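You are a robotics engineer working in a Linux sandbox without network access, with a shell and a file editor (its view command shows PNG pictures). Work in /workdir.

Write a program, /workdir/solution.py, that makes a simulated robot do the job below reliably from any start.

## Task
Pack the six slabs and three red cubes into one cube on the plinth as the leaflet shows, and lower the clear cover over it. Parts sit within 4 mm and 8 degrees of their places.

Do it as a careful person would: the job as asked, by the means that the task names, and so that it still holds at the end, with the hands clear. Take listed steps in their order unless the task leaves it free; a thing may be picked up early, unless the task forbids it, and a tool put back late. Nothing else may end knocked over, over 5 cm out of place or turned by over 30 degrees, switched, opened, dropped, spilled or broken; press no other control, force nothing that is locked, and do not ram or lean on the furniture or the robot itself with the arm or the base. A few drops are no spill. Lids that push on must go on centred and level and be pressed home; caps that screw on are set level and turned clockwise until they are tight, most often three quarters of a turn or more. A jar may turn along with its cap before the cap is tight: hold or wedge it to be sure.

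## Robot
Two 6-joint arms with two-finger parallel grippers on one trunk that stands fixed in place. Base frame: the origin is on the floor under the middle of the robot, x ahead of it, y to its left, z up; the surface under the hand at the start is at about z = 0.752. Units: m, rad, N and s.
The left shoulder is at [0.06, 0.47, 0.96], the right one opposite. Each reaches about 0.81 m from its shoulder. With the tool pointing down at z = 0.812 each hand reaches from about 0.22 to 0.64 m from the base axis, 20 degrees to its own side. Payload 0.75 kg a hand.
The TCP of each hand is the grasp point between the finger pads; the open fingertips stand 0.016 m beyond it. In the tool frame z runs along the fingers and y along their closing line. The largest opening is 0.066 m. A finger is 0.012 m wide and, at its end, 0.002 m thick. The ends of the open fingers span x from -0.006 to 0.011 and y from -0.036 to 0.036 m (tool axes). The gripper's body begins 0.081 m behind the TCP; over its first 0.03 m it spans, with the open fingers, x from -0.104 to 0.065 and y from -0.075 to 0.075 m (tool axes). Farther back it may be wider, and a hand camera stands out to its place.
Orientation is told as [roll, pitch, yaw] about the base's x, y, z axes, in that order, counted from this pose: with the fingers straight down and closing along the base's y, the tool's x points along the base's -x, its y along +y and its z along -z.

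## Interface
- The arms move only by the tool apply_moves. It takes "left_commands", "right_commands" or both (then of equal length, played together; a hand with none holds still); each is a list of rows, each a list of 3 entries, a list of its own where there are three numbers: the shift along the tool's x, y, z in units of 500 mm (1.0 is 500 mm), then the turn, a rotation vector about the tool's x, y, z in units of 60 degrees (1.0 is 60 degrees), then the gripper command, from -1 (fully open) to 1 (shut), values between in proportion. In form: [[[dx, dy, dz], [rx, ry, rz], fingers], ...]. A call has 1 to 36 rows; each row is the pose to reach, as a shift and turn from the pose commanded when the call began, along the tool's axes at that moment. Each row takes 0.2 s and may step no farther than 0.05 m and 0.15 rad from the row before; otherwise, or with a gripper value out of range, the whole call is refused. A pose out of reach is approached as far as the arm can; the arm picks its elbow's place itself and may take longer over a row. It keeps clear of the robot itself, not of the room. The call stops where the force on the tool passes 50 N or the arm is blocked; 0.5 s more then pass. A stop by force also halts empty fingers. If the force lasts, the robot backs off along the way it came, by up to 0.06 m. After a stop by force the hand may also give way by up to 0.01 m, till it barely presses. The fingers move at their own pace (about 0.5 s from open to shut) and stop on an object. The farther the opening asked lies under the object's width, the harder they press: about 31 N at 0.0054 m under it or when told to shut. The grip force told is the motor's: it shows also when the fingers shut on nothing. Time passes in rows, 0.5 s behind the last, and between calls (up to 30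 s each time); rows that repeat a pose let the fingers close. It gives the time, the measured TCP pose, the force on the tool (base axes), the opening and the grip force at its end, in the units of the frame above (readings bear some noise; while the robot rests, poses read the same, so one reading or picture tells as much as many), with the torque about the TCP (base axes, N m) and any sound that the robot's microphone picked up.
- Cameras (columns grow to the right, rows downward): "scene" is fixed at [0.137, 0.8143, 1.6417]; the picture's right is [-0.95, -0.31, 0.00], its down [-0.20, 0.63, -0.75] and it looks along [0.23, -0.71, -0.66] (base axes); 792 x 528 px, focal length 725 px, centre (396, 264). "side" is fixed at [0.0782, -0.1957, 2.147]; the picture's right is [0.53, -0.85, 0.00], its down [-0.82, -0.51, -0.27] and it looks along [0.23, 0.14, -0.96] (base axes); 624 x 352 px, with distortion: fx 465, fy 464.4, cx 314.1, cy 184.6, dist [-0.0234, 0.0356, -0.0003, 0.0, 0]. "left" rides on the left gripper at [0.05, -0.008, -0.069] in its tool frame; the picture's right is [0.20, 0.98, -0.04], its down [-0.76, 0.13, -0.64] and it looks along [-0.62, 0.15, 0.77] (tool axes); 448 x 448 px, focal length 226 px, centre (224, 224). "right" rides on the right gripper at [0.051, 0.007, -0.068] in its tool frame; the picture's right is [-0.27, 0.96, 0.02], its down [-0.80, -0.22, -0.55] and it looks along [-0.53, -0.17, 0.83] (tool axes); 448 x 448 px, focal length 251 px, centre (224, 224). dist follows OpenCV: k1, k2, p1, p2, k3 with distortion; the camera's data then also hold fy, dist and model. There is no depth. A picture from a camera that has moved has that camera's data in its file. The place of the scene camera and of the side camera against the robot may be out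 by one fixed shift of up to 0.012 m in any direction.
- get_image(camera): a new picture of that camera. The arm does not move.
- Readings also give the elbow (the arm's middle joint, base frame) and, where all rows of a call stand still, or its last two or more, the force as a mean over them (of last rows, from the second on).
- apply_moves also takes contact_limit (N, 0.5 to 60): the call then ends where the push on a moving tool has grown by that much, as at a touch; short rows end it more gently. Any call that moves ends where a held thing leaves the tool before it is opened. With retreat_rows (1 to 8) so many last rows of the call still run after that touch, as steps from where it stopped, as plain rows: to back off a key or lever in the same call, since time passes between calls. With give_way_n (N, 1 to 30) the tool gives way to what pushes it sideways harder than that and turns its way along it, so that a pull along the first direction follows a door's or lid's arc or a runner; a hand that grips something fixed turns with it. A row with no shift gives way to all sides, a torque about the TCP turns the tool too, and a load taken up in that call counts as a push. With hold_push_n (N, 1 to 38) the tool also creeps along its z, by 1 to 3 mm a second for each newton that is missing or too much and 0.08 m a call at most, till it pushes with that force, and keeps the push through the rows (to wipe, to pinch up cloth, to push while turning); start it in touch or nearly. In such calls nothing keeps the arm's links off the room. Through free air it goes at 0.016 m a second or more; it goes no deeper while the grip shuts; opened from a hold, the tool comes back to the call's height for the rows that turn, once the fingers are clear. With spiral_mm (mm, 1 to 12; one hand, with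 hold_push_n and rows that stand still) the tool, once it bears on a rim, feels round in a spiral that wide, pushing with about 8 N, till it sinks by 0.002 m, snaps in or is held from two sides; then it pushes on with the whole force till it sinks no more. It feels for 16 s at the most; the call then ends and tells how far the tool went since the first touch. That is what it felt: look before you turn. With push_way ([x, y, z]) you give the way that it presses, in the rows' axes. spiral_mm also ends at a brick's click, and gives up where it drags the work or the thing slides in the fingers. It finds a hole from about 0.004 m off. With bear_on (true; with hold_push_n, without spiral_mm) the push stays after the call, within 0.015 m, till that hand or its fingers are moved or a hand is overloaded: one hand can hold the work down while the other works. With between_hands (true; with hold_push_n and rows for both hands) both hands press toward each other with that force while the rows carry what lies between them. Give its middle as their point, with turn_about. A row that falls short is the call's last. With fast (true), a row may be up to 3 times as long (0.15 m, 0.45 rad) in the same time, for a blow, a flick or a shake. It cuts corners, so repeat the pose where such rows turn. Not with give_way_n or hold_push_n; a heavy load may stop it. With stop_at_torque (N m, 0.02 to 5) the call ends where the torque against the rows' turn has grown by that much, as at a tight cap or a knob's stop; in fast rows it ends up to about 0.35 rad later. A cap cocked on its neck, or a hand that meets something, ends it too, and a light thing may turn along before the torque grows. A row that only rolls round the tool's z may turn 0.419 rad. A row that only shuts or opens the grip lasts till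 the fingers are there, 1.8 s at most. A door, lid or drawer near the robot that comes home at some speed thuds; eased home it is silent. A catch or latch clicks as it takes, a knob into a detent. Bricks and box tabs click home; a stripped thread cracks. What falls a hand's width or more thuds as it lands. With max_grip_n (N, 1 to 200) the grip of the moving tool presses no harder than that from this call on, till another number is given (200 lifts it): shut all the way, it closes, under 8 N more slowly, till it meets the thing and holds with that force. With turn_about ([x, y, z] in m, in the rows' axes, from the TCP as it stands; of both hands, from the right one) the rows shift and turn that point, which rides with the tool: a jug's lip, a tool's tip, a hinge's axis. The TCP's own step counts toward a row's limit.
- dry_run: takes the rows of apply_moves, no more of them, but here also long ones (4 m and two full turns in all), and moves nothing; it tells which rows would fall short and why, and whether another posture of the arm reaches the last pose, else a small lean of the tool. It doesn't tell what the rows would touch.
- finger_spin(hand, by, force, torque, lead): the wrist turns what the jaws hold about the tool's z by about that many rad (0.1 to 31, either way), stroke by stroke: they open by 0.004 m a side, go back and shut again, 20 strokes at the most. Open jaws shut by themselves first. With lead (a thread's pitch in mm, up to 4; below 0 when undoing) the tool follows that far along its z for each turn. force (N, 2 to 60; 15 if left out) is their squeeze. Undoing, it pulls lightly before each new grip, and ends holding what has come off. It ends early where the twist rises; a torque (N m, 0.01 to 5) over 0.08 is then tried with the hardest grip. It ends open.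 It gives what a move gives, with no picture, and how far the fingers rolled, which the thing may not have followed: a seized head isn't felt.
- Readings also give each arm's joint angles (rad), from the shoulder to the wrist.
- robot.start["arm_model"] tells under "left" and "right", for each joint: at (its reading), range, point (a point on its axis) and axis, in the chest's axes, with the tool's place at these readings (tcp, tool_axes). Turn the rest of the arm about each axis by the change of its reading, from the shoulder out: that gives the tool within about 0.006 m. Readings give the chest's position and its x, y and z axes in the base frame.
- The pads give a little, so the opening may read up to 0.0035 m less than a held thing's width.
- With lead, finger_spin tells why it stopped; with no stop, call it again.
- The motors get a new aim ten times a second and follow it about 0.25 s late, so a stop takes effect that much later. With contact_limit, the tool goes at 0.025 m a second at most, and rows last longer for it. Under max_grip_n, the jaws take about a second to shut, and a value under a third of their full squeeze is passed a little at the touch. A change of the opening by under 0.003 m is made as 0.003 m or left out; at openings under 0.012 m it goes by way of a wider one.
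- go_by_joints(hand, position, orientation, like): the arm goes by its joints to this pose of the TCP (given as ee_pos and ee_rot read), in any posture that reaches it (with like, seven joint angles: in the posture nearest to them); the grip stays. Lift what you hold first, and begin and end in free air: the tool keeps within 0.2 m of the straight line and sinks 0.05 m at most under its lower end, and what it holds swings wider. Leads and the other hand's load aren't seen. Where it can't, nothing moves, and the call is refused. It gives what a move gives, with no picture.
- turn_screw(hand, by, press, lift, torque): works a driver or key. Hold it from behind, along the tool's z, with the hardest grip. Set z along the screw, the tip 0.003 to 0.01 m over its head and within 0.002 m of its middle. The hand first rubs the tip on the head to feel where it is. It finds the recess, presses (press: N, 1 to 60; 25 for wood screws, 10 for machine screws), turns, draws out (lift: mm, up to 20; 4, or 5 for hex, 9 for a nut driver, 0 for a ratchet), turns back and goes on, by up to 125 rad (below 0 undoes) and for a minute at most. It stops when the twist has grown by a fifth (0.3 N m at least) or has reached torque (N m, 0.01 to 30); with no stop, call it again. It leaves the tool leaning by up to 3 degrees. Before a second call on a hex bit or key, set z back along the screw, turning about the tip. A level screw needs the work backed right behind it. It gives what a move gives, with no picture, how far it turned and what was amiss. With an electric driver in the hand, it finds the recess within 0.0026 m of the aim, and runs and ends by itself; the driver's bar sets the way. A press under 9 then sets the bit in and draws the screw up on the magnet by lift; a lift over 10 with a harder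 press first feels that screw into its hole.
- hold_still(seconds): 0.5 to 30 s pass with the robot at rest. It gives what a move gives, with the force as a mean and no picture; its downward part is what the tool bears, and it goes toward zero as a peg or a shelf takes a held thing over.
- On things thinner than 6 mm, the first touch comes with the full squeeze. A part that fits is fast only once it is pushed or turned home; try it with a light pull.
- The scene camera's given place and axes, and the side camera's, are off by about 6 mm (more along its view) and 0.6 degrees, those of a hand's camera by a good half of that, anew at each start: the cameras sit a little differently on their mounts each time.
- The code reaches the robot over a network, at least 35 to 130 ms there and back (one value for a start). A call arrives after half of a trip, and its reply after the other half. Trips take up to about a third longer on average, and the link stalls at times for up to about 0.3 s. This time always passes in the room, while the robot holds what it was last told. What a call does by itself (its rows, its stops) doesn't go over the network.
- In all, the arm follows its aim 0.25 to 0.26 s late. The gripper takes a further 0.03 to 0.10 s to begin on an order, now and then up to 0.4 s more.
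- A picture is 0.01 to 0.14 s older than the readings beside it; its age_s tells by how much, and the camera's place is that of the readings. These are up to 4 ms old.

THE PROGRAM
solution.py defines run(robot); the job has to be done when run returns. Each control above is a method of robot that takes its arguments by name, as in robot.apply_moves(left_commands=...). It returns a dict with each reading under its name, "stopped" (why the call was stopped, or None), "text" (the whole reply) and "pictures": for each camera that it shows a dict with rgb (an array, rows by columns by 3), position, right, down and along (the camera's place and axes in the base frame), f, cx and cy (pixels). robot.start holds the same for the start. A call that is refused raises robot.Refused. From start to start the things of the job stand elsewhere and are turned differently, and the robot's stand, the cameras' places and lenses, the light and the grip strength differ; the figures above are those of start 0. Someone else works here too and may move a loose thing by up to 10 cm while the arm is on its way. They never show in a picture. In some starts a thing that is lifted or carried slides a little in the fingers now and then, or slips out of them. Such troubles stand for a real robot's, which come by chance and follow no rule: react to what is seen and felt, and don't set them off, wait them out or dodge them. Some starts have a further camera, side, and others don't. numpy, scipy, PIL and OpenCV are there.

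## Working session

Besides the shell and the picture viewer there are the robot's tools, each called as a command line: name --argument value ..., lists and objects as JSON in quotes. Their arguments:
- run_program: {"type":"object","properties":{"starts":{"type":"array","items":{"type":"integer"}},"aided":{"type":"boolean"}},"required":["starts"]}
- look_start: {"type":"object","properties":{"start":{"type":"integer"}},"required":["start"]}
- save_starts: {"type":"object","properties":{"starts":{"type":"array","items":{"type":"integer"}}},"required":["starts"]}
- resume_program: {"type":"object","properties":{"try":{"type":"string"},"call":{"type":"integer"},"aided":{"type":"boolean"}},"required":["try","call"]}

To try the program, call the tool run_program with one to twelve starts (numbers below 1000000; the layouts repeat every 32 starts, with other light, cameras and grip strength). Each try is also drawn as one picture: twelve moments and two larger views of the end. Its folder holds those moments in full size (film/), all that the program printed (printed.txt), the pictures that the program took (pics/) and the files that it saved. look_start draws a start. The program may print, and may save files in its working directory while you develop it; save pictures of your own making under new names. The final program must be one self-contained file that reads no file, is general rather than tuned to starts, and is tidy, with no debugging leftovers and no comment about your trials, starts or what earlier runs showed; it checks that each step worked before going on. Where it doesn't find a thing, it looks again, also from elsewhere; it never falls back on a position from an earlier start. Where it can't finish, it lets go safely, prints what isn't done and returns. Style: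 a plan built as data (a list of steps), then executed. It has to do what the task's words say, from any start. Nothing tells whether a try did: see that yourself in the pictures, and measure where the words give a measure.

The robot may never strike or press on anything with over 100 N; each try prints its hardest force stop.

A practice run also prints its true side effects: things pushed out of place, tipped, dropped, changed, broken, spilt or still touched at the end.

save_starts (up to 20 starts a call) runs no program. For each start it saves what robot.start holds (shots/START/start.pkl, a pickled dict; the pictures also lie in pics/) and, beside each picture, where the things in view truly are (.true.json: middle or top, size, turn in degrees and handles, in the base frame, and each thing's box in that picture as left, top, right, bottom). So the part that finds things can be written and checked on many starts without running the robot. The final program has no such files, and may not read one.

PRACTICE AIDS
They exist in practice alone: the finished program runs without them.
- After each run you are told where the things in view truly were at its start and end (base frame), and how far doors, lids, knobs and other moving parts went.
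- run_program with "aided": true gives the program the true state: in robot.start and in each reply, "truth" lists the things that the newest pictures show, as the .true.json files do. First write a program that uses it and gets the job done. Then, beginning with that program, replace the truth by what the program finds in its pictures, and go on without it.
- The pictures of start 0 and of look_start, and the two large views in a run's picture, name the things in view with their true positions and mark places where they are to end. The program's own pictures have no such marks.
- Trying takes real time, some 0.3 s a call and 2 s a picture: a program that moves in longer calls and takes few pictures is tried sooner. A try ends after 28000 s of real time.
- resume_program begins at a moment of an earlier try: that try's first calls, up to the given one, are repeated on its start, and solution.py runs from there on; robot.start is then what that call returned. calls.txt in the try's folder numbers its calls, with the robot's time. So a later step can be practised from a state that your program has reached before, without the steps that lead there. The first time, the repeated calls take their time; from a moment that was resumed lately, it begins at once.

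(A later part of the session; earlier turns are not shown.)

```bash
cd /workdir && cat src/c_vision.py
```

```text
# ------------------------------------------------------------------------------------ vision

# For each contrast bit, the mix of the logarithms of red, green and blue that shows it.
MIXES = np.float32([(0.2, 0.2, 0.2), (-0.2, -0.2, -0.2), (1, -0.9, 0), (-0.6, 1.1, -0.4),
                    (-0.6, 0.1, 0.6), (0, 0.7, -0.6)])
HALF_SURE = 0.025
DIRECTIONS = 12
CREASE = 0.25
SIGHT = 0.35
SUNK = -8 * MM  # a fit that reaches so far into the table is wrong

# How a thing moves against the tool as the fingers shut on it, and as it slides between them.
GRASP = np.diag([0.5 * MM, 1 * MM, 0.5 * MM, 1.2 * DEG, 0.5 * DEG, 1.5 * DEG]) ** 2
SLIP = np.diag([0.7 * MM, 0.1 * MM, 0.7 * MM, 0.2 * DEG, 1.2 * DEG, 0.2 * DEG]) ** 2

# Limits of hue (degrees), saturation and brightness for the upper face of each kind of thing.
COLOURS = {"red": ((-25, 0.25, 0.38), (30, 1, 1)), "green": ((62, 0.12, 0.3), (165, 1, 1)),
           "blue": ((185, 0.15, 0.36), (240, 1, 1)), "cream": ((0, 0, 0.55), (105, 0.56, 1)),
           "plinth": ((-3, 0.27, 0.25), (48, 0.8, 1)), "cover": ((-3, 0.24, 0.38), (48, 0.9, 1)),
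           "board": ((230, 0.04, 0.12), (372, 0.38, 0.8))}
BROWNER = 9  # by so many degrees of hue a wooden cube differs from a red one, at least

# What a new find must reach: the share of its edges in sight, the share of those that the picture
# bears out, the number of such edges, and the share of its upper face that has its colour.
PROOF = {"board": (0.5, 0.8, 8, 0.45), "plinth": (0.75, 0.8, 6, 0.6), "cover": (0.7, 0.8, 6, 0.8),
         "block": (0.8, 0.87, 4, 0.8)}

Samples = namedtuple("Samples", "points normals contrast weight owner edge")
Match = namedtuple("Match", "share found edges")
UNSEEN = Match(0, 0, 0)


def pooled(matches):
    shares, found, edges = np.transpose(matches)
    return Match(shares.max(), np.average(found, weights=shares + 1e-9), edges.sum())


def edge_sight(form, size, eyes):
    """For eyes in a shape's frame and each edge: how surely it shows, its normal, its bevel's shift.

    The normal stands on the plane through the eye and the edge, toward the edge's first face. An
    outline shows surely; a crease between two faces shows only if they are lit differently.
    """
    edges = form.edges
    along = unit(edges.end - edges.start)
    rays = (edges.start + edges.end) / 2 * size - eyes[..., None, :]
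    normals = unit(np.cross(along, rays))
    first, second = (normals * edges.wing).sum(-1), (normals * edges.other).sum(-1)
    outline = first * second > 0
    crease = ((rays * (edges.wing + edges.other)).sum(-1) > 0) & (along[:, 2] == 0)
    shows = np.maximum(outline, CREASE * crease) * (abs(second) * edges.depth > 0.018 * norm(rays, axis=-1))
    outer = np.where((abs(first) < abs(second))[..., None], edges.wing, edges.other)
    offsets = np.where(outline[..., None], outer, (edges.wing + edges.other) / 2)
    return shows, normals * np.sign(first)[..., None], offsets * edges.bevel[:, None]


class View:
    """One picture of a hand camera."""

    def __init__(self, picture, hand):
        self.hand, self.camera = hand, hand.camera
        self.focal, self.centre = picture["f"], np.array([picture["cx"], picture["cy"]]) - 0.5
        self.colours = cv2.GaussianBlur(np.float32(picture["rgb"]), (0, 0), 0.7)
        self.logs = np.log(self.colours + 20)
        self.hsv = cv2.cvtColor(cv2.GaussianBlur(self.colours / 255, (0, 0), 1), cv2.COLOR_RGB2HSV)
        slopes = np.array([[cv2.Sobel(self.logs @ mix, -1, *order) / 8 for order in ((1, 0), (0, 1))]
                           for mix in MIXES])
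        steepness = norm(slopes, axis=1, keepdims=True)
        self.slopes = slopes * steepness / (steepness ** 2 + HALF_SURE ** 2)
        self.maps = {}
        fingers = [carry(hand.tool.place(), finger_points(hand.opening, side, (0, 0.065)))
                   for side in (-1, 1)]
        self.free = 1 - self.paint(fingers, 5)

    def eye(self):
        return self.camera.place()[:3, 3]

    def project(self, points):
        local = carry(inverse(self.camera.place()), points)
        return local[..., :2] * self.focal / np.maximum(local[..., 2:], 0.005) + self.centre

    def land(self, pixels, height):
        """Where the rays through pixels meet a level plane; flat and long rays are left out."""
        rays = np.c_[pixels - self.centre, np.full(len(pixels), self.focal)]
        rays = unit(rays) @ self.camera.place()[:3, :3].T
        drop = self.eye()[2] - height
        rays = rays[-rays[:, 2] > max(0.55, drop / SIGHT)]
        return self.eye() - rays * drop / rays[:, 2:]

    def paint(self, hulls, margin):
        """A mask of the convex hulls of these sets of points."""
        mask = np.zeros(self.logs.shape[:2], np.float32)
        for points in hulls:
            cv2.fillConvexPoly(mask, cv2.convexHull(np.int32(self.project(points).round())), 1)
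        return cv2.dilate(mask, np.ones((2 * margin + 1,) * 2))

    def coloured(self, kind):
        low, high = np.float32(COLOURS[kind])
        return ((self.hsv - low) % 360 < high - low + 0.01).all(2) * self.free

    @staticmethod
    def read(image, pixels):
        """The image's values at an array of places; 0 outside."""
        places = np.float32(pixels).reshape(-1, 2)
        padded = np.resize(places, (len(places) // 1024 + 1, 1024, 2))
        values = cv2.remap(image, padded, None, cv2.INTER_LINEAR).reshape((-1,) + image.shape[2:])
        return values[:len(places)].reshape(pixels.shape[:-1] + image.shape[2:])

    def edge_map(self, contrast, direction, blur):
        """How much each pixel's neighbourhood looks like an edge of this kind."""
        if (contrast, direction) not in self.maps:
            angle = np.float32(2 * np.pi * direction / DIRECTIONS)
            rise = np.max([slope[0] * np.cos(angle) + slope[1] * np.sin(angle)
                           for slope, bit in zip(self.slopes, CONTRAST_BITS) if contrast & bit], 0)
            rise = np.square(np.square(np.maximum(rise, 0))) * (1 if contrast == DARK else self.free)
            self.maps[contrast, direction] = np.uint8(255 * rise)
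        if (contrast, direction, blur) not in self.maps:
            self.maps[contrast, direction, blur] = cv2.GaussianBlur(self.maps[contrast, direction], (0, 0), blur)
        return self.maps[contrast, direction, blur]

    def likeness(self, points, normals, contrast, blur):
        """For each edge, how well the picture agrees with it at each of its points."""
        across = normals @ self.camera.place()[:3, :2]
        turns = np.arctan2(across[:, 1], across[:, 0]) / (2 * np.pi)
        keys = contrast * DIRECTIONS + np.int32(np.round(turns * DIRECTIONS)) % DIRECTIONS
        pixels, scores = self.project(points), np.zeros(points.shape[:2])
        for key in np.unique(keys):
            scores[keys == key] = self.read(self.edge_map(*divmod(key, DIRECTIONS), blur), pixels[keys == key])
        return scores

    def measure(self, samples, reach):
        """For each sample: how many pixels off its edge lies, how sure that is, pixels per metre."""
        camera = self.camera.place()
        across = samples.normals @ camera[:3, :2]
        gain = self.focal / norm(across, axis=1) / carry(inverse(camera), samples.points)[:, 2]
        across = unit(across)[:, None]
        steps = np.arange(-reach - 1, reach + 1.1, 0.5)
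        line = self.project(samples.points)[:, None] + across * steps[:, None]
        along = across[..., ::-1] * (1, -1)
        profile = np.mean([self.read(self.colours, line + along * k) for k in (-1.5, 0, 1.5)], 0)
        rise = np.log((profile[:, 3:-1] + 20) / (profile[:, 1:-3] + 20))
        rise = np.maximum(rise @ MIXES.T * (samples.contrast[:, None, None] & CONTRAST_BITS > 0), 0).max(2)
        steep = norm(profile[:, 2:] - profile[:, :-2], axis=2)
        before, peak, after = steep[:, :-2], steep[:, 1:-1], steep[:, 2:]
        rise = rise * ((peak >= before) & (peak > after) & (peak > 2))
        places = steps[2:-2] + 0.25 * (after - before) / np.maximum(2 * peak - before - after, 1e-3)
        best = np.arange(len(rise)), (rise * np.exp(-(steps[2:-2] / reach) ** 2)).argmax(1)
        sure = rise[best] ** 4 / (rise[best] ** 4 + HALF_SURE ** 4)
        return np.clip(places[best], -reach, reach), sure, gain


class Scene:
    """The things of the job, as the hand cameras have seen them."""

    def __init__(self, belief):
        self.belief, self.random = belief, np.random.default_rng(0)
        self.sought = None
        self.table = Frame(belief, None, pose(TABLE_GUESS * Z), spread(0, 8, 0, 0))
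        self.size = Value(belief, np.ones(3), np.full((3, 3), 0.04 ** 2))
        board_size = Value(belief, np.ones(3), np.diag([0.05, 0.05, 0]) ** 2)
        self.bodies = [Body(kind, self.table, FORMS[kind][0], board_size if kind == "board" else self.size)
                       for kind, count in KIT.items() for _ in range(count)]
        self.plinth, self.cover = (body for body in self.bodies if body.kind in ("plinth", "cover"))

    def known(self, *kinds):
        return [body for body in self.bodies if body.known and (body.kind in kinds or not kinds)]

    def riders(self, carrier):
        return [body for body in self.known() if body.parent is carrier]

    def footing(self, body):
        """How high a body's lowest corner is above the table."""
        return carry(body.place(), body.corners())[:, 2].min() - self.table.place()[2, 3]

    def sample(self, view, bodies):
        """Points on the edges of these bodies that nothing hides, and each body's share in sight."""
        eye, parts = view.eye(), []
        for owner, body in enumerate(bodies):
            place, size, edges = body.place(), body.size.value, body.shape.edges
            shows, normals, offsets = edge_sight(body.shape, size, carry(inverse(place), eye))
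            starts, ends = (carry(place, points * size + offsets) for points in edges[:2])
            lengths = norm(unit(starts - eye) - unit(ends - eye), axis=1) * view.focal
            counts = np.minimum(np.int32(lengths / 4), 30) * (shows > 0)
            edge = np.repeat(np.arange(len(counts)), counts)
            part = (np.arange(len(edge)) - (np.cumsum(counts) - counts)[edge] + 1) / (counts[edge] + 1)
            weight = shows[edge] if body.parent is view.hand.tool and body.kind in HUES else np.ones(len(edge))
            parts.append(Samples(starts[edge] + (ends - starts)[edge] * part[:, None],
                                 normals[edge] @ place[:3, :3].T, edges.contrast[edge] | DARK * (weight < 1),
                                 weight, np.full(len(edge), owner), 100 * owner + edge))
        points, _, contrast, _, owner, _ = columns = list(map(np.concatenate, zip(*parts)))
        pixels = view.project(points)
        shown = (abs(pixels - view.centre) < view.centre - 6).all(1)
        shown &= (contrast == DARK) | (view.read(view.free, pixels) > 0.99) & ~self.hidden(eye, points, bodies, owner)
        total = np.maximum(np.bincount(owner, minlength=len(bodies)), 1)
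        return (Samples(*(column[shown] for column in columns)),
                np.bincount(owner[shown], minlength=len(bodies)) / total)

    def hidden(self, eye, points, bodies, owner):
        """Which of the points lie behind their own body's main solid, or behind or just past another body."""
        hidden, lengths = np.zeros(len(points), bool), norm(points - eye, axis=1)
        for index, body in enumerate(bodies + [other for other in self.known() if other not in bodies]):
            inward, own = inverse(body.place()), owner == index
            origin, rays = carry(inward, eye), (points - eye) @ inward[:3, :3].T + 1e-12
            growth, last = np.where(own, -0.8, 1)[:, None] * MM, 1 - np.where(own, 1.5, 7) * MM / lengths
            for rank, (middle, half) in enumerate(body.shape.solids * body.size.value):
                near, far = ((middle - origin + sign * np.sign(rays) * (half + growth)) / rays for sign in (-1, 1))
                hidden |= (near.max(1) < np.minimum(far.min(1), last)) & (far.min(1) > 0) & (~own | (rank == 0))
        return hidden

    def leverage(self, view, bodies, samples):
        """How each sample moves against the camera with each entry of the filter's state."""
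        slopes, camera = np.zeros(samples.points.shape + (len(self.belief.cov),)), view.camera.motion()
        for owner, body in enumerate(bodies):
            own, place, motion = samples.owner == owner, body.place(), body.motion() - camera
            points = samples.points[own]
            growth = place[:3, :3] * (carry(inverse(place), points) / body.size.value)[:, None]
            slopes[own] = (motion[:3] + np.cross(points[:, None], np.eye(3)) @ motion[3:]
                           + growth @ body.size.rows())
        return slopes

    def align(self, view, bodies, cov):
        """Moves the belief, within a covariance, to where the bodies' edges suit the picture best.

        Random trials are drawn along the directions that show most, then narrowed to the best.
        """
        change, (variances, axes) = np.zeros(len(cov)), np.linalg.eigh(cov)
        basis = axes * np.sqrt(np.maximum(variances, 0))
        for _ in range(9):
            samples = self.sample(view, bodies)[0]
            samples = Samples(*(column[::len(column) // 300 + 1] for column in samples))
            if len(samples.points) < 10:
                break
            slopes = self.leverage(view, bodies, samples)
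            gain = view.focal / norm(samples.points - view.eye(), axis=1) / np.sqrt(len(slopes))
            _, sizes, modes = np.linalg.svd(np.einsum("n,ni,nij->nj", gain, samples.normals, slopes) @ basis, False)
            if norm(sizes) < 0.8:
                break
            basis = basis @ modes[:9].T
            trials = self.random.standard_normal((9, 700))
            points = samples.points[:, None] + (slopes @ basis @ trials).transpose(0, 2, 1)
            blur = 6 if norm(sizes) > 7 else 3 if norm(sizes) > 2.5 else 1.2
            scores = samples.weight @ view.likeness(points, samples.normals, samples.contrast, blur)
            best = trials[:, np.argsort(-scores)[:25]]
            self.belief.correct(basis @ best.mean(1))
            change += basis @ best.mean(1)
            basis = basis @ np.linalg.cholesky(np.cov(best) + 0.1 * np.eye(9))
        return change

    def match(self, view, bodies, cov=None):
        """Fits the belief to the bodies' edges in a view and tells how well each was found."""
        before = self.belief.state()
        change = self.align(view, bodies, before[1] if cov is None else cov)
        for reach in (5, 4, 3, 2.5, 2.5):
            samples, shares = self.sample(view, bodies)
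            if len(samples.points) < 8:
                self.belief.restore(before)
                return [UNSEEN] * len(bodies)
            misses, sure, gain = view.measure(samples, reach)
            rows = np.einsum("n,ni,nij->nj", gain, samples.normals, self.leverage(view, bodies, samples))
            left, variances = misses, 0.4 + 0.1 * np.bincount(samples.edge)[samples.edge]
            for _ in range(3):
                weights = sure / (1 + (2.5 * left / reach) ** 2) ** 2 / variances
                target, after = self.belief.solve(rows, misses + rows @ change, weights)
                left = misses - rows @ (target - change)
            self.belief.correct(target - change)
            change = target
        self.belief.cov = after
        hits, matches = sure * (abs(left) < 1.5), [UNSEEN] * len(bodies)
        for owner, share in enumerate(shares):
            own = samples.owner == owner
            if own.sum() >= 8:
                edges = sum(hits[samples.edge == edge].mean() > 0.5 for edge in set(samples.edge[own]))
                matches[owner] = Match(share, np.average(hits[own], weights=samples.weight[own]), edges)
        return matches

    @staticmethod
    def top_pixels(view, body, places, count):
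        """For each pose of a body, a grid of pixels on the patch that shows its colour."""
        middle, half = body.shape.patch
        probes = (grid(*[np.linspace(-0.65, 0.65, count)] * 2, (0,)) * half + middle) * body.size.value
        return view.project(probes @ places[:, :3, :3].transpose(0, 2, 1) + places[:, None, :3, 3])

    def plausible(self, view, body):
        """Whether a body's upper face has its colour, and a block's is plain and borne by something."""
        pixels, = self.top_pixels(view, body, body.place()[None], 9)
        trace("plausible", body, view.read(view.coloured(body.kind), pixels).mean(), np.ptp(view.read(view.logs, pixels), axis=0).max(), self.footing(body))
        return (view.read(view.coloured(body.kind), pixels).mean() >= PROOF.get(body.kind, PROOF["block"])[3]
                and (body.kind not in HUES or np.ptp(view.read(view.logs, pixels), axis=0).max() < 0.42)
                and (SUNK < self.footing(body) < 24 * MM or self.over_plinth(body.place()[:2, 3]))
                and (body.kind != "red" or self.hue(view, body) < self.reddest(view.hand) + BROWNER))

    def hue(self, view, body):
        pixels, = self.top_pixels(view, body, body.place()[None], 5)
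        return np.median((view.read(view.hsv, pixels.round())[:, 0] + 180) % 360 - 180)

    def reddest(self, hand):
        """The least hue that one of the red cubes has for this hand's camera."""
        return min((np.median(body.hues[hand]) for body in self.known("red") if hand in body.hues), default=np.inf)

    def weed_out(self, view, seen):
        """Forgets a cube that was taken for red but is browner than the others, and a body that seems sunk."""
        cubes = [body for body, match in seen.items()
                 if body.kind == "red" and body.parent is self.table and match.share > 0.9]
        for body in cubes:
            body.hues.setdefault(view.hand, []).append(self.hue(view, body))
        for body in cubes:
            body.known = np.median(body.hues[view.hand]) < self.reddest(view.hand) + BROWNER
        for body in seen:
            body.known = body.known and self.footing(body) > SUNK
            trace("weed", body)

    def over_plinth(self, spots):
        return self.plinth.known & (norm(spots - self.plinth.place()[:2, 3], axis=-1) < 0.08)

    def guesses(self, view, body):
        """Likely shapes and poses of a body in a view, from its colour and its edges.

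        A body that is sought may lie on another face, or higher up on the plinth.
        """
        taken = view.paint([carry(other.place(), other.corners()) for other in self.known()
                            if other.kind == body.kind or other.kind in HUES], 0)
        mask = cv2.erode(view.coloured(body.kind) * (1 - taken), np.ones((5, 5)))
        pixels, size, found = np.argwhere(mask[::2, ::2])[:, ::-1] * 2.0, body.size.value, []
        levels = [0] if body.kind in FLAT else np.array([9, 23, 45, 68]) * MM
        stances = list(itertools.product(FORMS[body.kind], levels))
        for body.shape, level in stances if body.kind == self.sought else stances[:1]:
            middle = self.table.place()[2, 3] + level + body.half()[2]
            spots = view.land(pixels, middle + body.shape.patch[0][2] * size[2])[:, :2]
            within = ((spots > WORK_AREA[0]) & (spots < WORK_AREA[1])).all(1)
            spots = spots[within & (self.over_plinth(spots) | (level == levels[0]))]
            if len(spots):
                found += self.best_poses(view, body, spots, middle)
        found = [guess[1:] for guess in sorted(found, key=lambda guess: -guess[0]) if guess[0] > 0]
        return found[:14 if body.kind == self.sought else 6]

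    def best_poses(self, view, body, spots, height):
        """The few level poses near these spots that suit a view best: score, shape and pose."""
        form, size = body.shape, body.size.value
        step = 2.5 * MM + form.half.max() / 30
        span = (360 if form.patch[0][0] else 90 if form.half[0] == form.half[1] else 180) * DEG
        spots = np.unique(np.round(spots / step), axis=0) * step
        yaws = heading_of(body.place()[:3, 0]) + np.arange(-span / 2, span / 2, 1.2 * step / form.half.max())
        places = np.tile([pose(height * Z, rotation(yaw * Z)) for yaw in yaws], (len(spots), 1, 1))
        places[:, :2, 3] = np.repeat(spots, len(yaws), 0) - places[:, :2, :3] @ (form.patch[0] * size)
        fills = view.read(view.coloured(body.kind), self.top_pixels(view, body, places, 4)).mean(1)
        keep = np.argsort(-fills)[:8000]
        places, fills, turns = places[keep], fills[keep], yaws[keep % len(yaws)]
        middles, back = places[:, :3, 3], places[:, :3, :3].transpose(0, 2, 1)
        shows, normals, _ = edge_sight(form, size, (back @ (view.eye() - middles)[..., None])[..., 0])
        index, edge = np.nonzero(shows)
        points = np.linspace(form.edges.start, form.edges.end, 9, axis=1)[:, 1::2] * size
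        likeness = view.likeness(points[edge] @ back[index] + middles[index, None], (normals @ back)[index, edge],
                                 form.edges.contrast[edge], 6 if body.kind == "board" else 3)
        scores = np.bincount(index, likeness.sum(1)) * fills
        for _ in range(5):
            best = scores.argmax()
            yield scores[best], form, places[best]
            near = norm(middles - middles[best], axis=1) < 0.5 * form.half.max()
            scores[near & (np.cos((turns - turns[best]) * 2 * np.pi / span) > 0.5)] = 0

    def find(self, view, body):
        """Looks for a body whose place is not known. Of a mere glimpse, the place is kept as a hint."""
        body.attach(self.table)
        body.freedom, flat = body.full_freedom, body.kind in FLAT
        before, hint, results = self.belief.state(), body.value, []
        anywhere = spread(100, 0.6, 0.1, 60) if flat else spread(100, 6, 6, 60)
        near = spread(5, 0.1, 0.1, 3) if flat else spread(2, 3, 6, 6)
        for body.shape, place in self.guesses(view, body):
            body.reset(inverse(self.table.place()) @ place, anywhere)
            match, = self.match(view, [body], body.widened(near) + body.size.widened(body.size.cov()))
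            trace("find", view, body, match)
            if np.all(np.array(match) >= PROOF.get(body.kind, PROOF["block"])[:3]):
                if self.plausible(view, body):
                    results.append((match, body.shape, self.belief.state()))
            elif match.found > 0.95 and match.share > 0.4:
                hint = pose(body.value[:3, 3], hint[:3, :3])
            self.belief.restore(before)
        if not results:
            body.value = hint
            return None
        match, body.shape, state = max(results, key=lambda result: result[0].found + 0.3 * result[0].share)
        self.belief.restore(state)
        body.known, body.seen_from, body.missed, body.hues = True, [], 0, {}
        return match

    def track(self, view):
        """Follows the known bodies that are not held, looks for the others, and returns those seen."""
        standing = [body for body in self.known() if body.parent is not view.hand.tool]
        for body in standing:
            body.loosen(body.wander(0.1))
        before, seen = self.belief.state(), dict.fromkeys(standing)
        while seen:
            matches = self.match(view, list(seen))
            trace("track", view, seen, matches)
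            seen = {body: match for body, match in zip(seen, matches) if match.found > 0.55}
            if len(seen) == sum(match.share > 0 for match in matches):
                break
            self.belief.restore(before)
        for body in sorted(standing, key=lambda body: -body.half()[0]):
            if match := self.regain(view, body, seen):
                seen[body] = match
        for kind in KIT:
            for body in self.bodies:
                if body.kind == kind and not body.known:
                    if not (match := self.find(view, body)):
                        break
                    seen[body] = match
        for body, match in seen.items():
            if match.share > 0.4 and match.found > 0.72:
                body.missed = 0
                if all(norm(eye - view.eye()) > 0.025 for eye in body.seen_from):
                    body.seen_from.append(view.eye())
        self.weed_out(view, seen)
        return seen

    def regain(self, view, body, seen):
        """Looks round about for a body, with all that it bears, if too little of it was found."""
        sight, group = view.eye() - body.place()[:3, 3], [body] + self.riders(body)
        if body.parent is self.plinth and (self.riders(view.hand.tool) or not self.plinth.known or self.plinth.missed
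                                           or self.cover.parent is self.plinth and body is not self.cover):
            return None
        shares = self.sample(view, group)[1]
        first = pooled([seen.get(other, UNSEEN)._replace(share=share) for other, share in zip(group, shares)])
        if first.found > 0.75 or first.share < 0.3 or norm(sight) > SIGHT or unit(sight)[2] < 0.55:
            return None
        before, results = self.belief.state(), []
        for amount in [3, 7] + [25] * 4 * (len(group) > 1 and not first.found):
            body.loosen(body.wander(amount))
            match = pooled(self.match(view, group))
            if match.found > max(0.72, first.found + 0.08) and match.edges >= 3 + 6 * (amount > 7):
                results.append((match.found - 0.012 * min(amount, 10), match, self.belief.state()))
            self.belief.restore(before)
        if not results:
            body.missed += not first.found and first.share > 0.6
            trace("again", view, body, first, first.found)
            return None
        _, match, state = max(results, key=lambda result: result[0])
        trace("again", view, body, match, first.found)
        self.belief.restore(state)
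        return match

    def fit_held(self, views, body):
        """Fits a held body to views with different backgrounds; tells how much of it was found.

        It is taken to have slid or turned in the fingers only if that suits the views much better.
        """
        before, gripped, results = self.belief.state(), body.value, []
        slips = (0, 0), (0, 2.5), (3, 2), (5, 1), (7, 1.5), (10, 1.5), (13, 1.5)
        for (slide, amount), order in itertools.product(slips, itertools.permutations(views)):
            body.correct(np.r_[-slide * MM * body.ground()[2, :3], 0, 0, 0])
            body.loosen(amount ** 2 * SLIP)
            found = np.mean([self.match(view, [body])[0].found for view in order[-1:] + order][1:])
            doubt = 0.07 * bool(amount) + 0.02 * norm(twist(gripped, body.value)[[0, 4]] / (MM, DEG))
            results.append((found - doubt, found, self.belief.state()))
            self.belief.restore(before)
        _, found, state = max(results, key=lambda result: result[0])
        self.belief.restore(state)
        trace("hold", body.kind, "%.2f>%.2f" % (results[0][1], found), twist(gripped, body.value) / np.repeat([MM, DEG], 3))
        return found

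    def clearance(self, points, ignore=()):
        """How far points are from the nearest known body; the least over the last axis."""
        least = box_distance(points - ROBOT_PLATE[0], ROBOT_PLATE[1])
        for body in self.known():
            if body not in ignore:
                local = carry(inverse(body.place()), points)
                for middle, half in body.shape.solids * body.size.value:
                    least = np.minimum(least, box_distance(local - middle, half))
                if body.kind == "cover":
                    least = np.minimum(least, box_distance(local, body.half()))
        return least.min(-1)
```

```bash
cd /workdir && cat src/d_arm.py; sed -n 1,230p src/e_worker.py
```

```text
# -------------------------------------------------------------------------------------- arms

class Arm(Hand):
    """Moves a hand to true poses, allowing for the friction and the sag of its joints."""

    # How far each joint rests from its command after turning backward and forward (rad); for the
    # shoulder, per metre that the wrist stands out.
    LAG = np.array([(1.5, 90, 15, 3.3, 3.5, 3.5), (-2, 11, -1, -2.1, -4.5, -3.2)]) * 1e-3
    SAG = 3.5 * MM  # so far the hand may hang below its aim

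    def __init__(self, robot, belief, side):
        super().__init__(belief, robot.start, side)
        self.robot, self.sign = robot, 1 if side == "left" else -1
        self.command, self.forward = self.linkage.angles, np.ones(6, int)
        self.grip, self.rest = -1.0, pose((0.3, 0.43 * self.sign, TABLE_GUESS + 0.24), FINGERS_DOWN)
        self.shoulder, elbow, wrist = self.linkage.points[[1, 2, 4]]
        self.length = norm(elbow - self.shoulder) + norm(wrist - elbow)
        self.wrist = carry(inverse(self.linkage.tcp), wrist)

    def stretch(self, goal):
        """How much of the arm's length a pose takes."""
        return norm(carry(goal, self.wrist) - self.shoulder) / self.length

    def drawn_in(self, goal):
        """The pose, shifted level toward the shoulder if that is needed to reach it."""
        arm = carry(goal, self.wrist) - self.shoulder
        allowed = np.sqrt((0.99 * self.length) ** 2 - arm[2] ** 2)
        return moved(goal, arm * (X + Y) * min(0, allowed / norm(arm[:2]) - 1))

    def solve(self, goal, near=None):
        """The joint readings at which the tool truly has this pose, or None."""
        linkage = self.linkage
        if near is None:
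            near = linkage.zero.copy()
            a, b = (carry(tool, self.wrist) - self.shoulder for tool in (linkage.tcp, goal))
            near[0] += (np.arctan2(b[1], b[0]) - np.arctan2(a[1], a[0])) * linkage.axes[0, 2]
            rest = inverse(linkage.forward(near)[0]) @ goal
            roll = np.arctan2(rest[1, 0] - rest[0, 1], rest[0, 0] + rest[1, 1])
            near[5] = (near[5] + roll * (linkage.axes[5] @ linkage.tcp[:3, 2]) + np.pi) % (2 * np.pi) - np.pi
        angles = linkage.backward(goal @ inverse(self.tool.value), near + linkage.value)
        return None if angles is None else angles - linkage.value

    def reaches(self, goal, bend=0.6):
        """Whether a pose is well inside the arm's range, with the wrist bent at least so far."""
        angles = self.solve(goal) if self.stretch(goal) < 0.98 else None
        low, high = self.linkage.limits.T + np.outer((1, -1), (0.2, 0.05, 0.2, 0.2, 0.2, 0.2))
        return angles is not None and angles[4] > bend and all((low < angles) & (angles < high))

    def bulk(self):
        """Points on the gripper's body and the camera, in the tool's frame."""
        body = grid(np.linspace(-104, 65, 12), np.linspace(-75, 75, 11), (-81,)) * MM
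        return np.vstack([body, carry(self.bracket, grid((-20, 0, 20), (-20, 0, 20), (-20, 2)) * MM)])

    def hull(self, opening):
        """Points on the whole hand, in the tool's frame."""
        depths = np.r_[0:24:3, 24:96:8] * MM
        return np.vstack([finger_points(opening, -1, depths), finger_points(opening, 1, depths), self.bulk()])

    def take(self, reading):
        self.opening = reading[self.side + "_grip_width"]
        self.follow(self.told(reading), np.array(reading[self.side + "_joint angles"])[Linkage.JOINTS])
        return reading["stopped"]

    def go_by_joints(self, told, **options):
        """Goes to a pose as the readings tell it. After this the command is known exactly."""
        rolls = Rotation.from_matrix(told[:3, :3] @ FINGERS_DOWN).as_euler("xyz")
        self.take(self.robot.go_by_joints(hand=self.side, position=told[:3, 3].tolist(),
                                          orientation=rolls.tolist(), **options))
        self.command = self.linkage.backward(told, self.linkage.angles)

    def settle(self):
        """Commands the present pose anew: a stop, or a row that falls short, shifts the robot's own command."""
        command = self.linkage.angles - self.LAG[self.forward, range(6)] * self.loads(self.linkage.angles)
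        self.go_by_joints(self.linkage.forward(command)[0], like=np.insert(command, 2, 0).tolist())

    def loads(self, angles):
        arm = carry(self.linkage.forward(angles)[0], self.wrist) - self.shoulder
        return np.array([1, norm(arm[:2]), 1, 1, 1, 1])

    def send(self, commands):
        """Plays joint commands, one to a row."""
        for first in range(0, len(commands), 21):
            part, back = commands[first:first + 21], inverse(self.linkage.forward(self.command)[0])
            steps = [twist(np.eye(4), back @ self.linkage.forward(angles)[0]) for angles in part]
            rows = [[(step[:3] / 0.5).tolist(), (step[3:] / (60 * DEG)).tolist(), self.grip] for step in steps]
            stopped = self.take(self.robot.apply_moves(**{self.side + "_commands": rows}))
            self.command = part[-1]
            trace("sent", self)
            if stopped:
                trace("stopped", stopped)
                self.settle()
                raise Setback(stopped)

    def run(self, path):
        """Leads the joints along a path. Where one turns back, its friction is taken up first."""
        commands, last = [self.command], self.linkage.angles
        for angles in path:
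            forward = np.where(abs(angles - last) > 3e-4, angles > last, self.forward)
            lags = self.LAG[forward, range(6)] * self.loads(angles)
            for aim in [last - lags] * any(forward[1:3] != self.forward[1:3]) + [angles - lags]:
                step = twist(*(self.linkage.forward(end)[0] for end in (commands[-1], aim)))
                rows = int(max(norm(step[:3]) / 0.045, norm(step[3:]) / 0.14, *abs(aim - commands[-1]) / 0.3)) + 1
                commands += list(np.linspace(commands[-1], aim, rows + 1)[1:])
            self.forward, last = forward, angles
        trace("aim", self, "run", last)
        self.send(commands[1:])

    def trim(self, point, shift):
        """Shifts a point of the tool a little, by the joints that slip most evenly."""
        screws = self.linkage.forward(self.linkage.angles)[1]
        slopes, ease = screws[:3] + np.cross(screws[3:].T, point).T, np.array([0.7, 0, 0, 0.5, 1, 0])
        turns = np.eye(6)[1] * (shift[2] + 0.5 * MM) / slopes[2, 1] * (not -1.2 * MM < shift[2] < self.SAG)
        turns += ease * (np.linalg.pinv(slopes[:2] * ease) @ (shift - slopes @ turns)[:2])
        forward = np.where(abs(turns) > 8e-4, turns > 0, self.forward)
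        play = (self.LAG[self.forward, range(6)] - self.LAG[forward, range(6)]) * self.loads(self.linkage.angles)
        self.forward = forward
        trace("aim", self, "trim", self.linkage.angles + turns)
        self.send([self.command + 0.8 * (turns + play)])

    def sink(self, depth):
        """Lets the shoulder down, so that the hand comes to bear lightly on what is under it."""
        turn = np.eye(6)[1] * depth / self.loads(self.linkage.angles)[1]
        self.send([self.command + turn / 2, self.command + turn])

    def line(self, goal, start, step):
        """Joint angles along the straight way from a posture to a pose."""
        end = self.solve(goal)
        if end is None or end[4] < 0.35:
            raise Setback(f"the {self.side} arm does not reach there")
        a, b = (self.linkage.forward(angles)[0] for angles in (start, end))
        turn = max(norm(twist(a, b)[3:]), abs(end[5] - start[5]) - abs(end[0] - start[0]))
        path = []
        for share in np.linspace(0, 1, int(max(norm(b[:3, 3] - a[:3, 3]) / step, turn / 0.12)) + 2)[1:]:
            near = start + share * (end - start)
            between = pose(a[:3, 3] + share * (b - a)[:3, 3], self.linkage.forward(near)[0][:3, :3])
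            angles = self.linkage.backward(between, near) if self.stretch(between) < 0.99 else None
            path.append(near if angles is None else angles)
        return path

    def move(self, *goals, step=25 * MM):
        """Goes straight from pose to pose."""
        path = [self.linkage.angles]
        for goal in goals:
            path += self.line(self.drawn_in(goal), path[-1], step)
        self.run(path[1:])

    def set_opening(self, opening):
        self.grip = float(np.clip(1 - 2 * opening / WIDEST, -1, 1))
        self.send([self.command] * 2)


# ---------------------------------------------------------------------------------- handling

# "hold" is the tool's pose in the body's frame, "seat" the body's pose where it is to go.
Grip = namedtuple("Grip", "arm body hold width opening seat")
LEANS = np.array([0, 10, -10, 18, -18, 25, -25, 32, -32, 38, -38, 45, -45]) * DEG


def resting(body):
    """A body's pose, set level if it nearly is."""
    place = body.place()
    tilt = np.cross(place[:3, 2], Z)
    return moved(place, turn=tilt) if norm(tilt) < 5 * DEG else place


def holds(body, depth):
    """Ways to take a body from above: the tool's pose in its frame, the width taken, a price."""
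    half, scale = body.half(), body.size.value[0]
    for yaw in np.arange(0, 360, 15 if body.kind == "cover" else 90) * DEG:
        along, across, _ = rotation(yaw * Z).T
        if body.kind == "cover":
            spots, width = [body.shape.patch[0] * scale], 2 * KNOB_RADIUS * scale
        elif body.kind == "plinth":
            width = (PLINTH_HALF - RECESS_HALF) * scale
            spots = [half * Z + sign * across * (half[0] - width / 2) for sign in (-1, 1)]
        else:
            spots, width = [half * Z], 2 * abs(across) @ half
        offsets = {"cover": (0,), "plinth": (0, -18, 18)}.get(body.kind, (0, -4, 4))
        for spot, offset, lean in itertools.product(spots, offsets, LEANS):
            axes = rotation(yaw * Z) @ rotation(lean * Y) @ FINGERS_DOWN
            rise = PAD_HALF * (np.cos(lean) + abs(np.sin(lean))) - depth
            pad = axes @ (PAD_MIDDLE, 0, FINGERTIP - PAD_HALF)
            knob = unit(body.shape.solids[0, 0]) @ axes
            if body.kind != "cover" or abs(knob[1]) < 0.1 and knob[2] < -0.15:
                yield pose(spot + offset * MM * along + rise * Z - pad, axes), width, 0.15 * bool(offset)


def pushes(body, ahead, height):
    """Ways to push a body along one of its axes: the tool's pose in its frame and a price.

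    The fingers lean away so that their tips touch. Only a low body may be met at its upper edge.
    """
    half = body.half()
    for side, lean in itertools.product((-1, 1), np.arange(-15, 45, 5) * DEG):
        overhang = np.tan(np.arctan(FLARE[side]) - lean)
        if overhang < -0.04 or height > half[2]:
            gap = max(0, overhang) * (2 * half[2] - height)
            spot = (height - half[2]) * Z - ahead * (abs(ahead) @ half + gap)
            axes = rotation(heading_of(ahead) * Z) @ rotation(-lean * Y) @ FINGERS_DOWN * (-side, -side, 1)
            tip = axes @ (PAD_MIDDLE + side * PAD_HALF, 0, FINGERTIP)
            yield pose(spot - tip, axes), 4 * max(0, overhang + 0.09)


class Worker:
    """Looks at things, takes them and sets them down."""

    def __init__(self, robot):
        self.robot, self.belief = robot, Belief()
        self.arms = [Arm(robot, self.belief, side) for side in ("left", "right")]
        self.scene = Scene(self.belief)
        self.table = self.scene.table
        self.arm = self.view = self.held = self.width = None
        self.failed, self.seen, self.sighted = [], {}, set()

    def floor(self):
        return self.table.place()[2, 3]

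    def picture(self):
        return self.robot.get_image(camera=self.arm.side)["pictures"][self.arm.side]

    def look(self, sought=None):
        """Takes a picture with the working hand and returns the bodies seen in it."""
        self.scene.sought = sought
        picture = self.picture()
        self.arm.follow(camera_pose(picture) @ inverse(self.arm.bracket))
        trace("picture", self, picture)
        self.view = View(picture, self.arm)
        self.seen = self.scene.track(self.view)
        self.sighted.update(self.seen)
        trace("looked", self, picture)
        return self.seen

    def use(self, arm):
        """Changes the working hand; the other one waits at its side."""
        if self.arm not in (None, arm):
            self.travel(self.arm.rest)
        self.arm = arm
        if arm:
            arm.settle()

    def travel(self, goal):
        """Goes up, across at a height that clears everything, and down to a pose."""
        arm, start = self.arm, self.arm.tool.place()
        hull = arm.hull(arm.opening)
        if self.held:
            hull = np.vstack([hull, carry(self.held.value, grid(*[np.linspace(-1, 1, 5)] * 3) * self.held.half())])
        ends = [(end, carry(end, hull)[:, 2].min()) for end in (start, goal)]
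        for height in self.floor() + np.arange(65, 200, 10) * MM:
            up, over = (arm.drawn_in(moved(end, max(0, height - bottom) * Z)) for end, bottom in ends)
            raised = arm.line(up, arm.linkage.angles, np.inf)[-1]
            way = [arm.linkage.forward(angles + arm.linkage.value)[0] for angles in arm.line(over, raised, 15 * MM)]
            if self.scene.clearance(np.vstack([carry(tool, hull) for tool in way]), [self.held]) > 14 * MM:
                break
        arm.move(up, over, goal)

    def look_at(self, point, distance, heading, sought=None):
        """Looks at a point from above, over the fingers. "heading" counts from the arm's own direction."""
        arm = self.arm
        outward = unit((point - arm.shoulder) * (X + Y))
        for farther, lean in itertools.product((0, 0.03, 0.07), np.arange(0, 55, 6) * DEG):
            sight = carry(arm.bracket, unit(np.array([0, -0.5, 1])) * (distance + farther))
            axes = (rotation(np.cross(outward, Z) * lean)
                    @ rotation((np.arctan2(outward[1], outward[0]) + heading * arm.sign) * Z) @ FINGERS_DOWN)
            goal = pose(point - axes @ sight, axes)
            if arm.reaches(goal) and self.scene.clearance(carry(goal, arm.hull(WIDEST))) > 12 * MM:
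                self.travel(goal)
                if arm.grip > -1:
                    arm.set_opening(WIDEST)
                return self.look(sought)
        return []

    def nearer_arm(self, point):
        return min(self.arms, key=lambda arm: norm(point - arm.shoulder) - 0.12 * (arm is self.arm))

    def inspect(self, body, times=2, middle=None):
        """Looks at a body, or at a point near it, from several sides; tells if it was seen so often."""
        distance = 0.145 + norm(body.half()) if middle is None else 0.19
        middle = body.place()[:3, 3] if middle is None else middle
        self.use(self.nearer_arm(middle))
        turned = heading_of(-self.arm.tool.place()[:3, 0]) - heading_of(middle - self.arm.shoulder)
        heading = np.clip((turned * self.arm.sign + np.pi) % (2 * np.pi) - np.pi, -2.4, 2.4)
        for turn in np.array([0, 70, 140, 210]) * DEG:
            times -= body in self.look_at(middle, distance, heading - np.copysign(turn, heading))
            if not times or body.missed > 2:
                break
        return not times

    def search(self, kind):
        """Looks round till all things of a kind were seen from several sides; tells if they were."""
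        bodies = [body for body in self.scene.bodies if body.kind == kind]
        outlooks = [(spot, heading) for heading in (40, -50, 120)
                    for spot in grid((0.3, 0.43, 0.55), np.linspace(-0.34, 0.34, 5), (self.floor(),))]
        for count in range(60):
            for body in bodies:
                if body.known and (body.missed or len(body.seen_from) < 3):
                    self.inspect(body)
                    body.known, body.missed = body.missed < 2 and len(body.seen_from) >= 2, 0
            lost = [body.place()[:3, 3] for body in bodies if not body.known]
            if not lost:
                return True
            last = np.r_[np.clip(lost[0][:2], (0.27, -0.4), (0.58, 0.4)), self.floor()]
            outlooks.sort(key=lambda outlook: norm(outlook[0] - last) + 0.2 * (outlook[1] == 120))
            spot, heading = outlooks.pop(0) if count % 4 > 1 else (last, (20 + 70 * count + 130) % 260 - 130)
            self.use(self.nearer_arm(spot))
            self.look_at(spot, 0.26, heading * DEG, kind)
        return False

    def find_all(self):
        for kind in KIT:
            if kind != "board" and not self.search(kind):
                raise Setback(f"a {kind} thing is not to be found")

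    def choose(self, bodies, seats, parent, depth, drop=0):
        """The best grip that takes one of the bodies to one of its seats in a parent frame, or None."""
        options, floor = [], self.floor()
        for arm, body in itertools.product(self.arms, bodies):
            start = resting(body)
            ends = [(seat, price, parent.place() @ moved(seat, drop * Z)) for seat, price in seats(body)]
            for hold, width, cost in holds(body, depth):
                tool = start @ hold
                if arm.stretch(tool) < 0.98:
                    cost += 15 * max(0, arm.stretch(tool) - 0.94) + 3 * (1 + tool[2, 2]) + self.reluctance(arm, tool)
                    for seat, price, place in ends:
                        end = place @ hold
                        if end[2, 2] < (-0.4 if body.kind == "cover" else -0.6) and arm.stretch(end) < 0.96:
                            price += cost + 6 * (1 + end[2, 2]) + 25 * max(0, arm.stretch(end) - 0.92)
                            options.append((price, Grip(arm, body, hold, width, None, seat), tool, end))
        least, best = np.inf, None
        for cost, grip, tool, end in sorted(options, key=lambda option: option[0]):
            if cost > least:
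                break
            last_room = self.room(grip.arm, end, grip.width + 6 * MM, [grip.body])
            if last_room < 0.5 * MM:
                continue
            overlap = max(0, 1 * MM - self.room(grip.arm, end, grip.width - 8 * MM, [grip.body]))
            cost += 3 * MM / min(last_room, 4 * MM) - 3 / 4 + overlap / (3 * MM)
            for gap, price in ((7 * MM, 0), (4.5 * MM, 1)):
                room = self.room(grip.arm, tool, grip.width + 2 * gap, [grip.body], (0, 0.015, 0.03, 0.06))
                price += cost + 4 * MM / np.clip(room, 1e-6, 6 * MM) - 4 / 6
                if room > 0.8 * MM and price < least and grip.arm.reaches(tool) and grip.arm.reaches(end):
                    least, best = price, grip._replace(opening=grip.width + 2 * gap)
                    trace("best", self, best, tool, end, price)
        trace("grip", best)
        return best

    def reluctance(self, arm, tool):
        """The price for changing hands, and for having failed lately at about this pose."""
        failures = sum(norm(twist(tool, other) * (60, 60, 60, 3, 3, 3)) < 1 for other in self.failed)
        return 0.3 * (arm is not self.arm) + 2 * failures

    def room(self, arm, tool, opening, ignored, backs=(0,)):
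        """How far a hand at a pose, or drawn back from it, stays from the table and from other bodies."""
        hull = np.vstack([carry(tool, arm.hull(opening)) - back * tool[:3, 2] for back in backs])
        return min(self.scene.clearance(hull, ignored), hull[:, 2].min() - self.floor() - 2 * MM)

    def steer(self, goal, point, tolerance, work=()):
        """Looks and trims till a point of the tool is at its place or is held up; returns what is left to go.

        Of the bodies given as the work, one at least has to be seen meanwhile.
        """
        held_up = aside = 0
        for tries_left in range(5, -1, -1):
            if not any(self.look().keys() & work or not work for _ in range(3)):
                raise Setback("the work is not where it was")
            here = carry(self.arm.tool.place(), point)
            miss = carry(goal(), point) - here
            trace("steer", miss, twist(self.arm.tool.place(), goal())[3:])
            before, aside = aside, norm(miss[:2])
            if aside > 15 * MM:
                raise Setback("the work has moved")
            there = np.hypot(aside, 0.6 * min(miss[2] + 0.5 * MM, 0)) < tolerance and -3.2 * MM < miss[2] < Arm.SAG
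            held_up = held_up + 1 if miss[2] < -3.2 * MM or aside > max(2.2 * MM, 0.8 * before) else 0
            if there or miss[2] < -8 * MM or held_up == 3 or not tries_left:
                return miss
            if aside > 8.5 * MM:
                self.arm.move(goal(), step=6 * MM)
            else:
                self.arm.trim(here, miss)

    def take(self, grip, tolerance=2 * MM):
        """Comes down on a body, watching it, and shuts the fingers on it."""
```

```bash
cd /workdir && sed -n 231,403p src/e_worker.py
```

```text
        arm, body, tip = grip.arm, grip.body, FINGERTIP * Z
        planned = resting(body) @ grip.hold

        def goal(back):
            tool = resting(body) @ grip.hold
            if body.missed or norm(twist(planned, tool) * (1, 1, 1, 0.05, 0.05, 0.05)) > 15 * MM:
                raise Setback(f"the {body.kind} thing is no longer where it was")
            return tool @ pose(-back * Z)

        self.use(arm)
        self.failed.append(planned)
        self.travel(goal(60 * MM))
        self.look()
        arm.set_opening(grip.opening)
        arm.move(goal(24 * MM), step=12 * MM)
        self.steer(lambda: goal(24 * MM), tip, 2 * MM, [body])
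        arm.move(goal(0), step=8 * MM)
        miss = self.steer(lambda: goal(0), tip, tolerance)
        if miss[2] < -5 * MM:
            raise Setback("the fingers landed on something")
        body.freedom = body.full_freedom
        if miss[2] < -1 * MM or body.kind in FLAT:
            arm.sink(-miss[2] + 3 * MM * (body.kind in FLAT))
        arm.set_opening(0)
        trace("gripped", grip, arm.opening)
        if not -6 * MM < arm.opening - grip.width < 3 * MM:
            arm.set_opening(grip.opening)
            raise Setback("the fingers did not get it square")
        self.held, self.width, self.failed = body, arm.opening, []
        body.attach(arm.tool)
        body.loosen(GRASP)

    def sits_well(self, first, second):
        """Carries the held body to two poses of the tool in free air, and sees how it sits in the fingers."""
        self.travel(first)
        self.look()
        view = self.view
        self.arm.move(second)
        self.look()
        return self.scene.fit_held([view, self.view], self.held) > 0.6

    def let_go(self, parent, gap=4 * MM):
        """Opens the fingers a little and draws them out."""
        arm, body = self.arm, self.held
        body.attach(parent)
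        self.held = None
        arm.set_opening(arm.opening + 3.5 * MM)
        arm.set_opening(self.width + 2 * gap + 2 * MM)
        body.loosen(body.wander(1))
        arm.move(moved(arm.tool.place(), 30 * MM * Z), step=8 * MM)

    def place(self, seat, parent, way):
        """Leads the held body to a seat by offsets from it, each with a tolerance (mm).

        Fine stretches are made by trimming alone. Tells if it got there without catching on anything.
        """
        arm, body = self.arm, self.held
        work = [] if parent is self.table else [parent] + self.scene.riders(parent)

        def goal(offset):
            return parent.place() @ moved(seat, np.array(offset) * MM) @ inverse(body.value)

        if not self.sits_well(*(goal(way[0][:3] + rise * Z) for rise in (28, 12))) and work:
            raise Setback(f"the {body.kind} thing sits askew in the fingers")
        for *offset, tolerance in way:
            foot = carry(body.value, -(abs(seat[2, :3]) @ body.half()) * seat[2, :3])
            if tolerance >= 1:
                arm.move(goal(offset), step=7 * MM)
            for other in work:
                other.loosen(other.wander(1 if other is parent and other in self.seen else 0.3))
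            if self.steer(lambda: goal(offset), foot, tolerance * MM, work)[2] < -3.5 * MM:
                return False
        return True

    def free_seats(self, body, form):
        """Poses on free spots of the table in which a body stands as this shape does, with prices."""
        spots = grid((0.25, 0.28, 0.31, 0.34), np.r_[-0.3:-0.11:0.03, 0.12:0.31:0.03], (0,))
        rooms = self.scene.clearance(carry(self.table.place(), spots)[:, None] + np.outer((0.005, 0.04), Z), [body])
        prices = (0.08 / np.clip(rooms - norm(form.half[:2]), 1e-3, 0.08)) ** 2 + abs(spots[:, 1]) - 3 * spots[:, 0]
        best = [np.where(spots[:, 1] * sign > 0, prices, np.inf).argmin() for sign in (-1, 1)]
        return [(pose(spots[index] + form.half * body.size.value * Z, rotation(yaw * Z) @ turn), prices[index])
                for index in best for yaw in np.array([0, 45, 90, 135]) * DEG for turn in body.fitting_turns(form)]

    def set_down(self, seat):
        self.place(seat, self.table, [(0, 0, 14, 5), (0, 0, 0, 5)])
        self.arm.sink(3 * MM)
        self.let_go(self.table)

    def grip_to_table(self, body, seats):
        return self.choose([body], lambda _: seats, self.table, 13 * MM)

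    def can_right(self, body, seat):
        """Whether a fallen body could be turned the usual way up from a seat on the table."""
        value, body.value = body.value, inverse(body.ground()) @ self.table.place() @ seat
        grip = self.grip_to_table(body, self.free_seats(body, FORMS[body.kind][0]))
        body.value = value
        return bool(grip)

    def set_aside(self, body):
        """Puts a body on a free spot of the table; tells if there was a way to.

        A fallen body is turned the usual way up, or else brought to where that can be done.
        """
        form = FORMS[body.kind][0]
        grip = self.grip_to_table(body, self.free_seats(body, form))
        if not grip and body.shape is not form:
            form = body.shape
            seats = [(seat, price) for seat, price in self.free_seats(body, form) if self.can_right(body, seat)]
            grip = self.grip_to_table(body, seats)
        if grip:
            self.take(grip)
            self.set_down(body.upright(form, grip.seat))
            self.inspect(body)
        return bool(grip)

    def free_hand(self):
        """Sets down what the hand still holds, or notes that it has lost it."""
        def price(option):
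            tool = self.table.place() @ option[0] @ inverse(body.value)
            return option[1] + 100 * (not arm.reaches(tool) or self.room(arm, tool, self.width, [body]) < 0)

        arm, body = self.arm, self.held
        arm.set_opening(0)
        body.seen_from = []
        if arm.opening < self.width - 4 * MM:
            body.attach(self.table)
            self.held = None
        elif self.scene.footing(body) < 8 * MM:
            self.let_go(self.table)
        else:
            self.set_down(min(self.free_seats(body, body.shape), key=price)[0])

    def shove(self, body, goal, height, load):
        """Pushes a body to a pose with both fingertips, so high up on a side; tells if there was a way to.

        The load is what slides: the body itself or the one that bears it.
        """
        start = pose(body.place()[:3, 3], goal[:3, :3])
        shift, riders, options = (goal - start)[:3, 3] * (X + Y), self.scene.riders(load), []
        ahead = np.round(unit(shift) @ goal[:3, :3])
        opening = min(2 * abs(np.cross(ahead, Z)) @ body.half() - 14 * MM, 48 * MM)
        for arm, (hold, cost) in itertools.product(self.arms, pushes(body, ahead, height)):
            behind = moved(hold, -10 * MM * ahead)
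            ready, touch, end, back = start @ behind, start @ hold, goal @ hold, goal @ behind
            if arm.reaches(ready, 0.4) and arm.reaches(end, 0.4):
                room = min(self.room(arm, ready, opening, []), self.room(arm, touch, opening, [body] + riders),
                           self.room(arm, end, opening, [load] + riders),
                           self.scene.clearance(carry(touch, arm.bulk())) - 7 * MM)
                if room > 2 * MM:
                    cost += 0.01 / min(room, 0.01) + end[2, 2] + self.reluctance(arm, ready)
                    options.append((cost, arm, ready, end, back))
        if not options:
            return False
        arm, ready, end, back = min(options, key=lambda option: option[0])[1:]
        trace("shove", arm.side, body.kind, shift * 1e3, twist(body.place(), goal)[5] / DEG, height, ready[:3, 2] * 100)
        self.use(arm)
        self.travel(moved(ready, 60 * MM * Z))
        arm.set_opening(opening)
        arm.move(ready, step=10 * MM)
        if norm(self.steer(lambda: ready, FINGERTIP * Z, 2 * MM)) > 5 * MM:
            self.failed.append(ready)
            raise Setback("the hand did not get behind it")
        try:
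            arm.move(end, step=2.5 * MM)
        finally:
            pushed = max(0, norm(shift) - (end - arm.tool.place())[:3, 3] @ unit(shift))
            load.correct(np.r_[pushed * unit(shift) @ load.ground()[:3, :3], 0, 0, 0])
            load.loosen(load.wander(1 + pushed / 0.02))
        arm.move(back, step=8 * MM)
        arm.move(moved(back, 30 * MM * Z), step=8 * MM)
        return True
```

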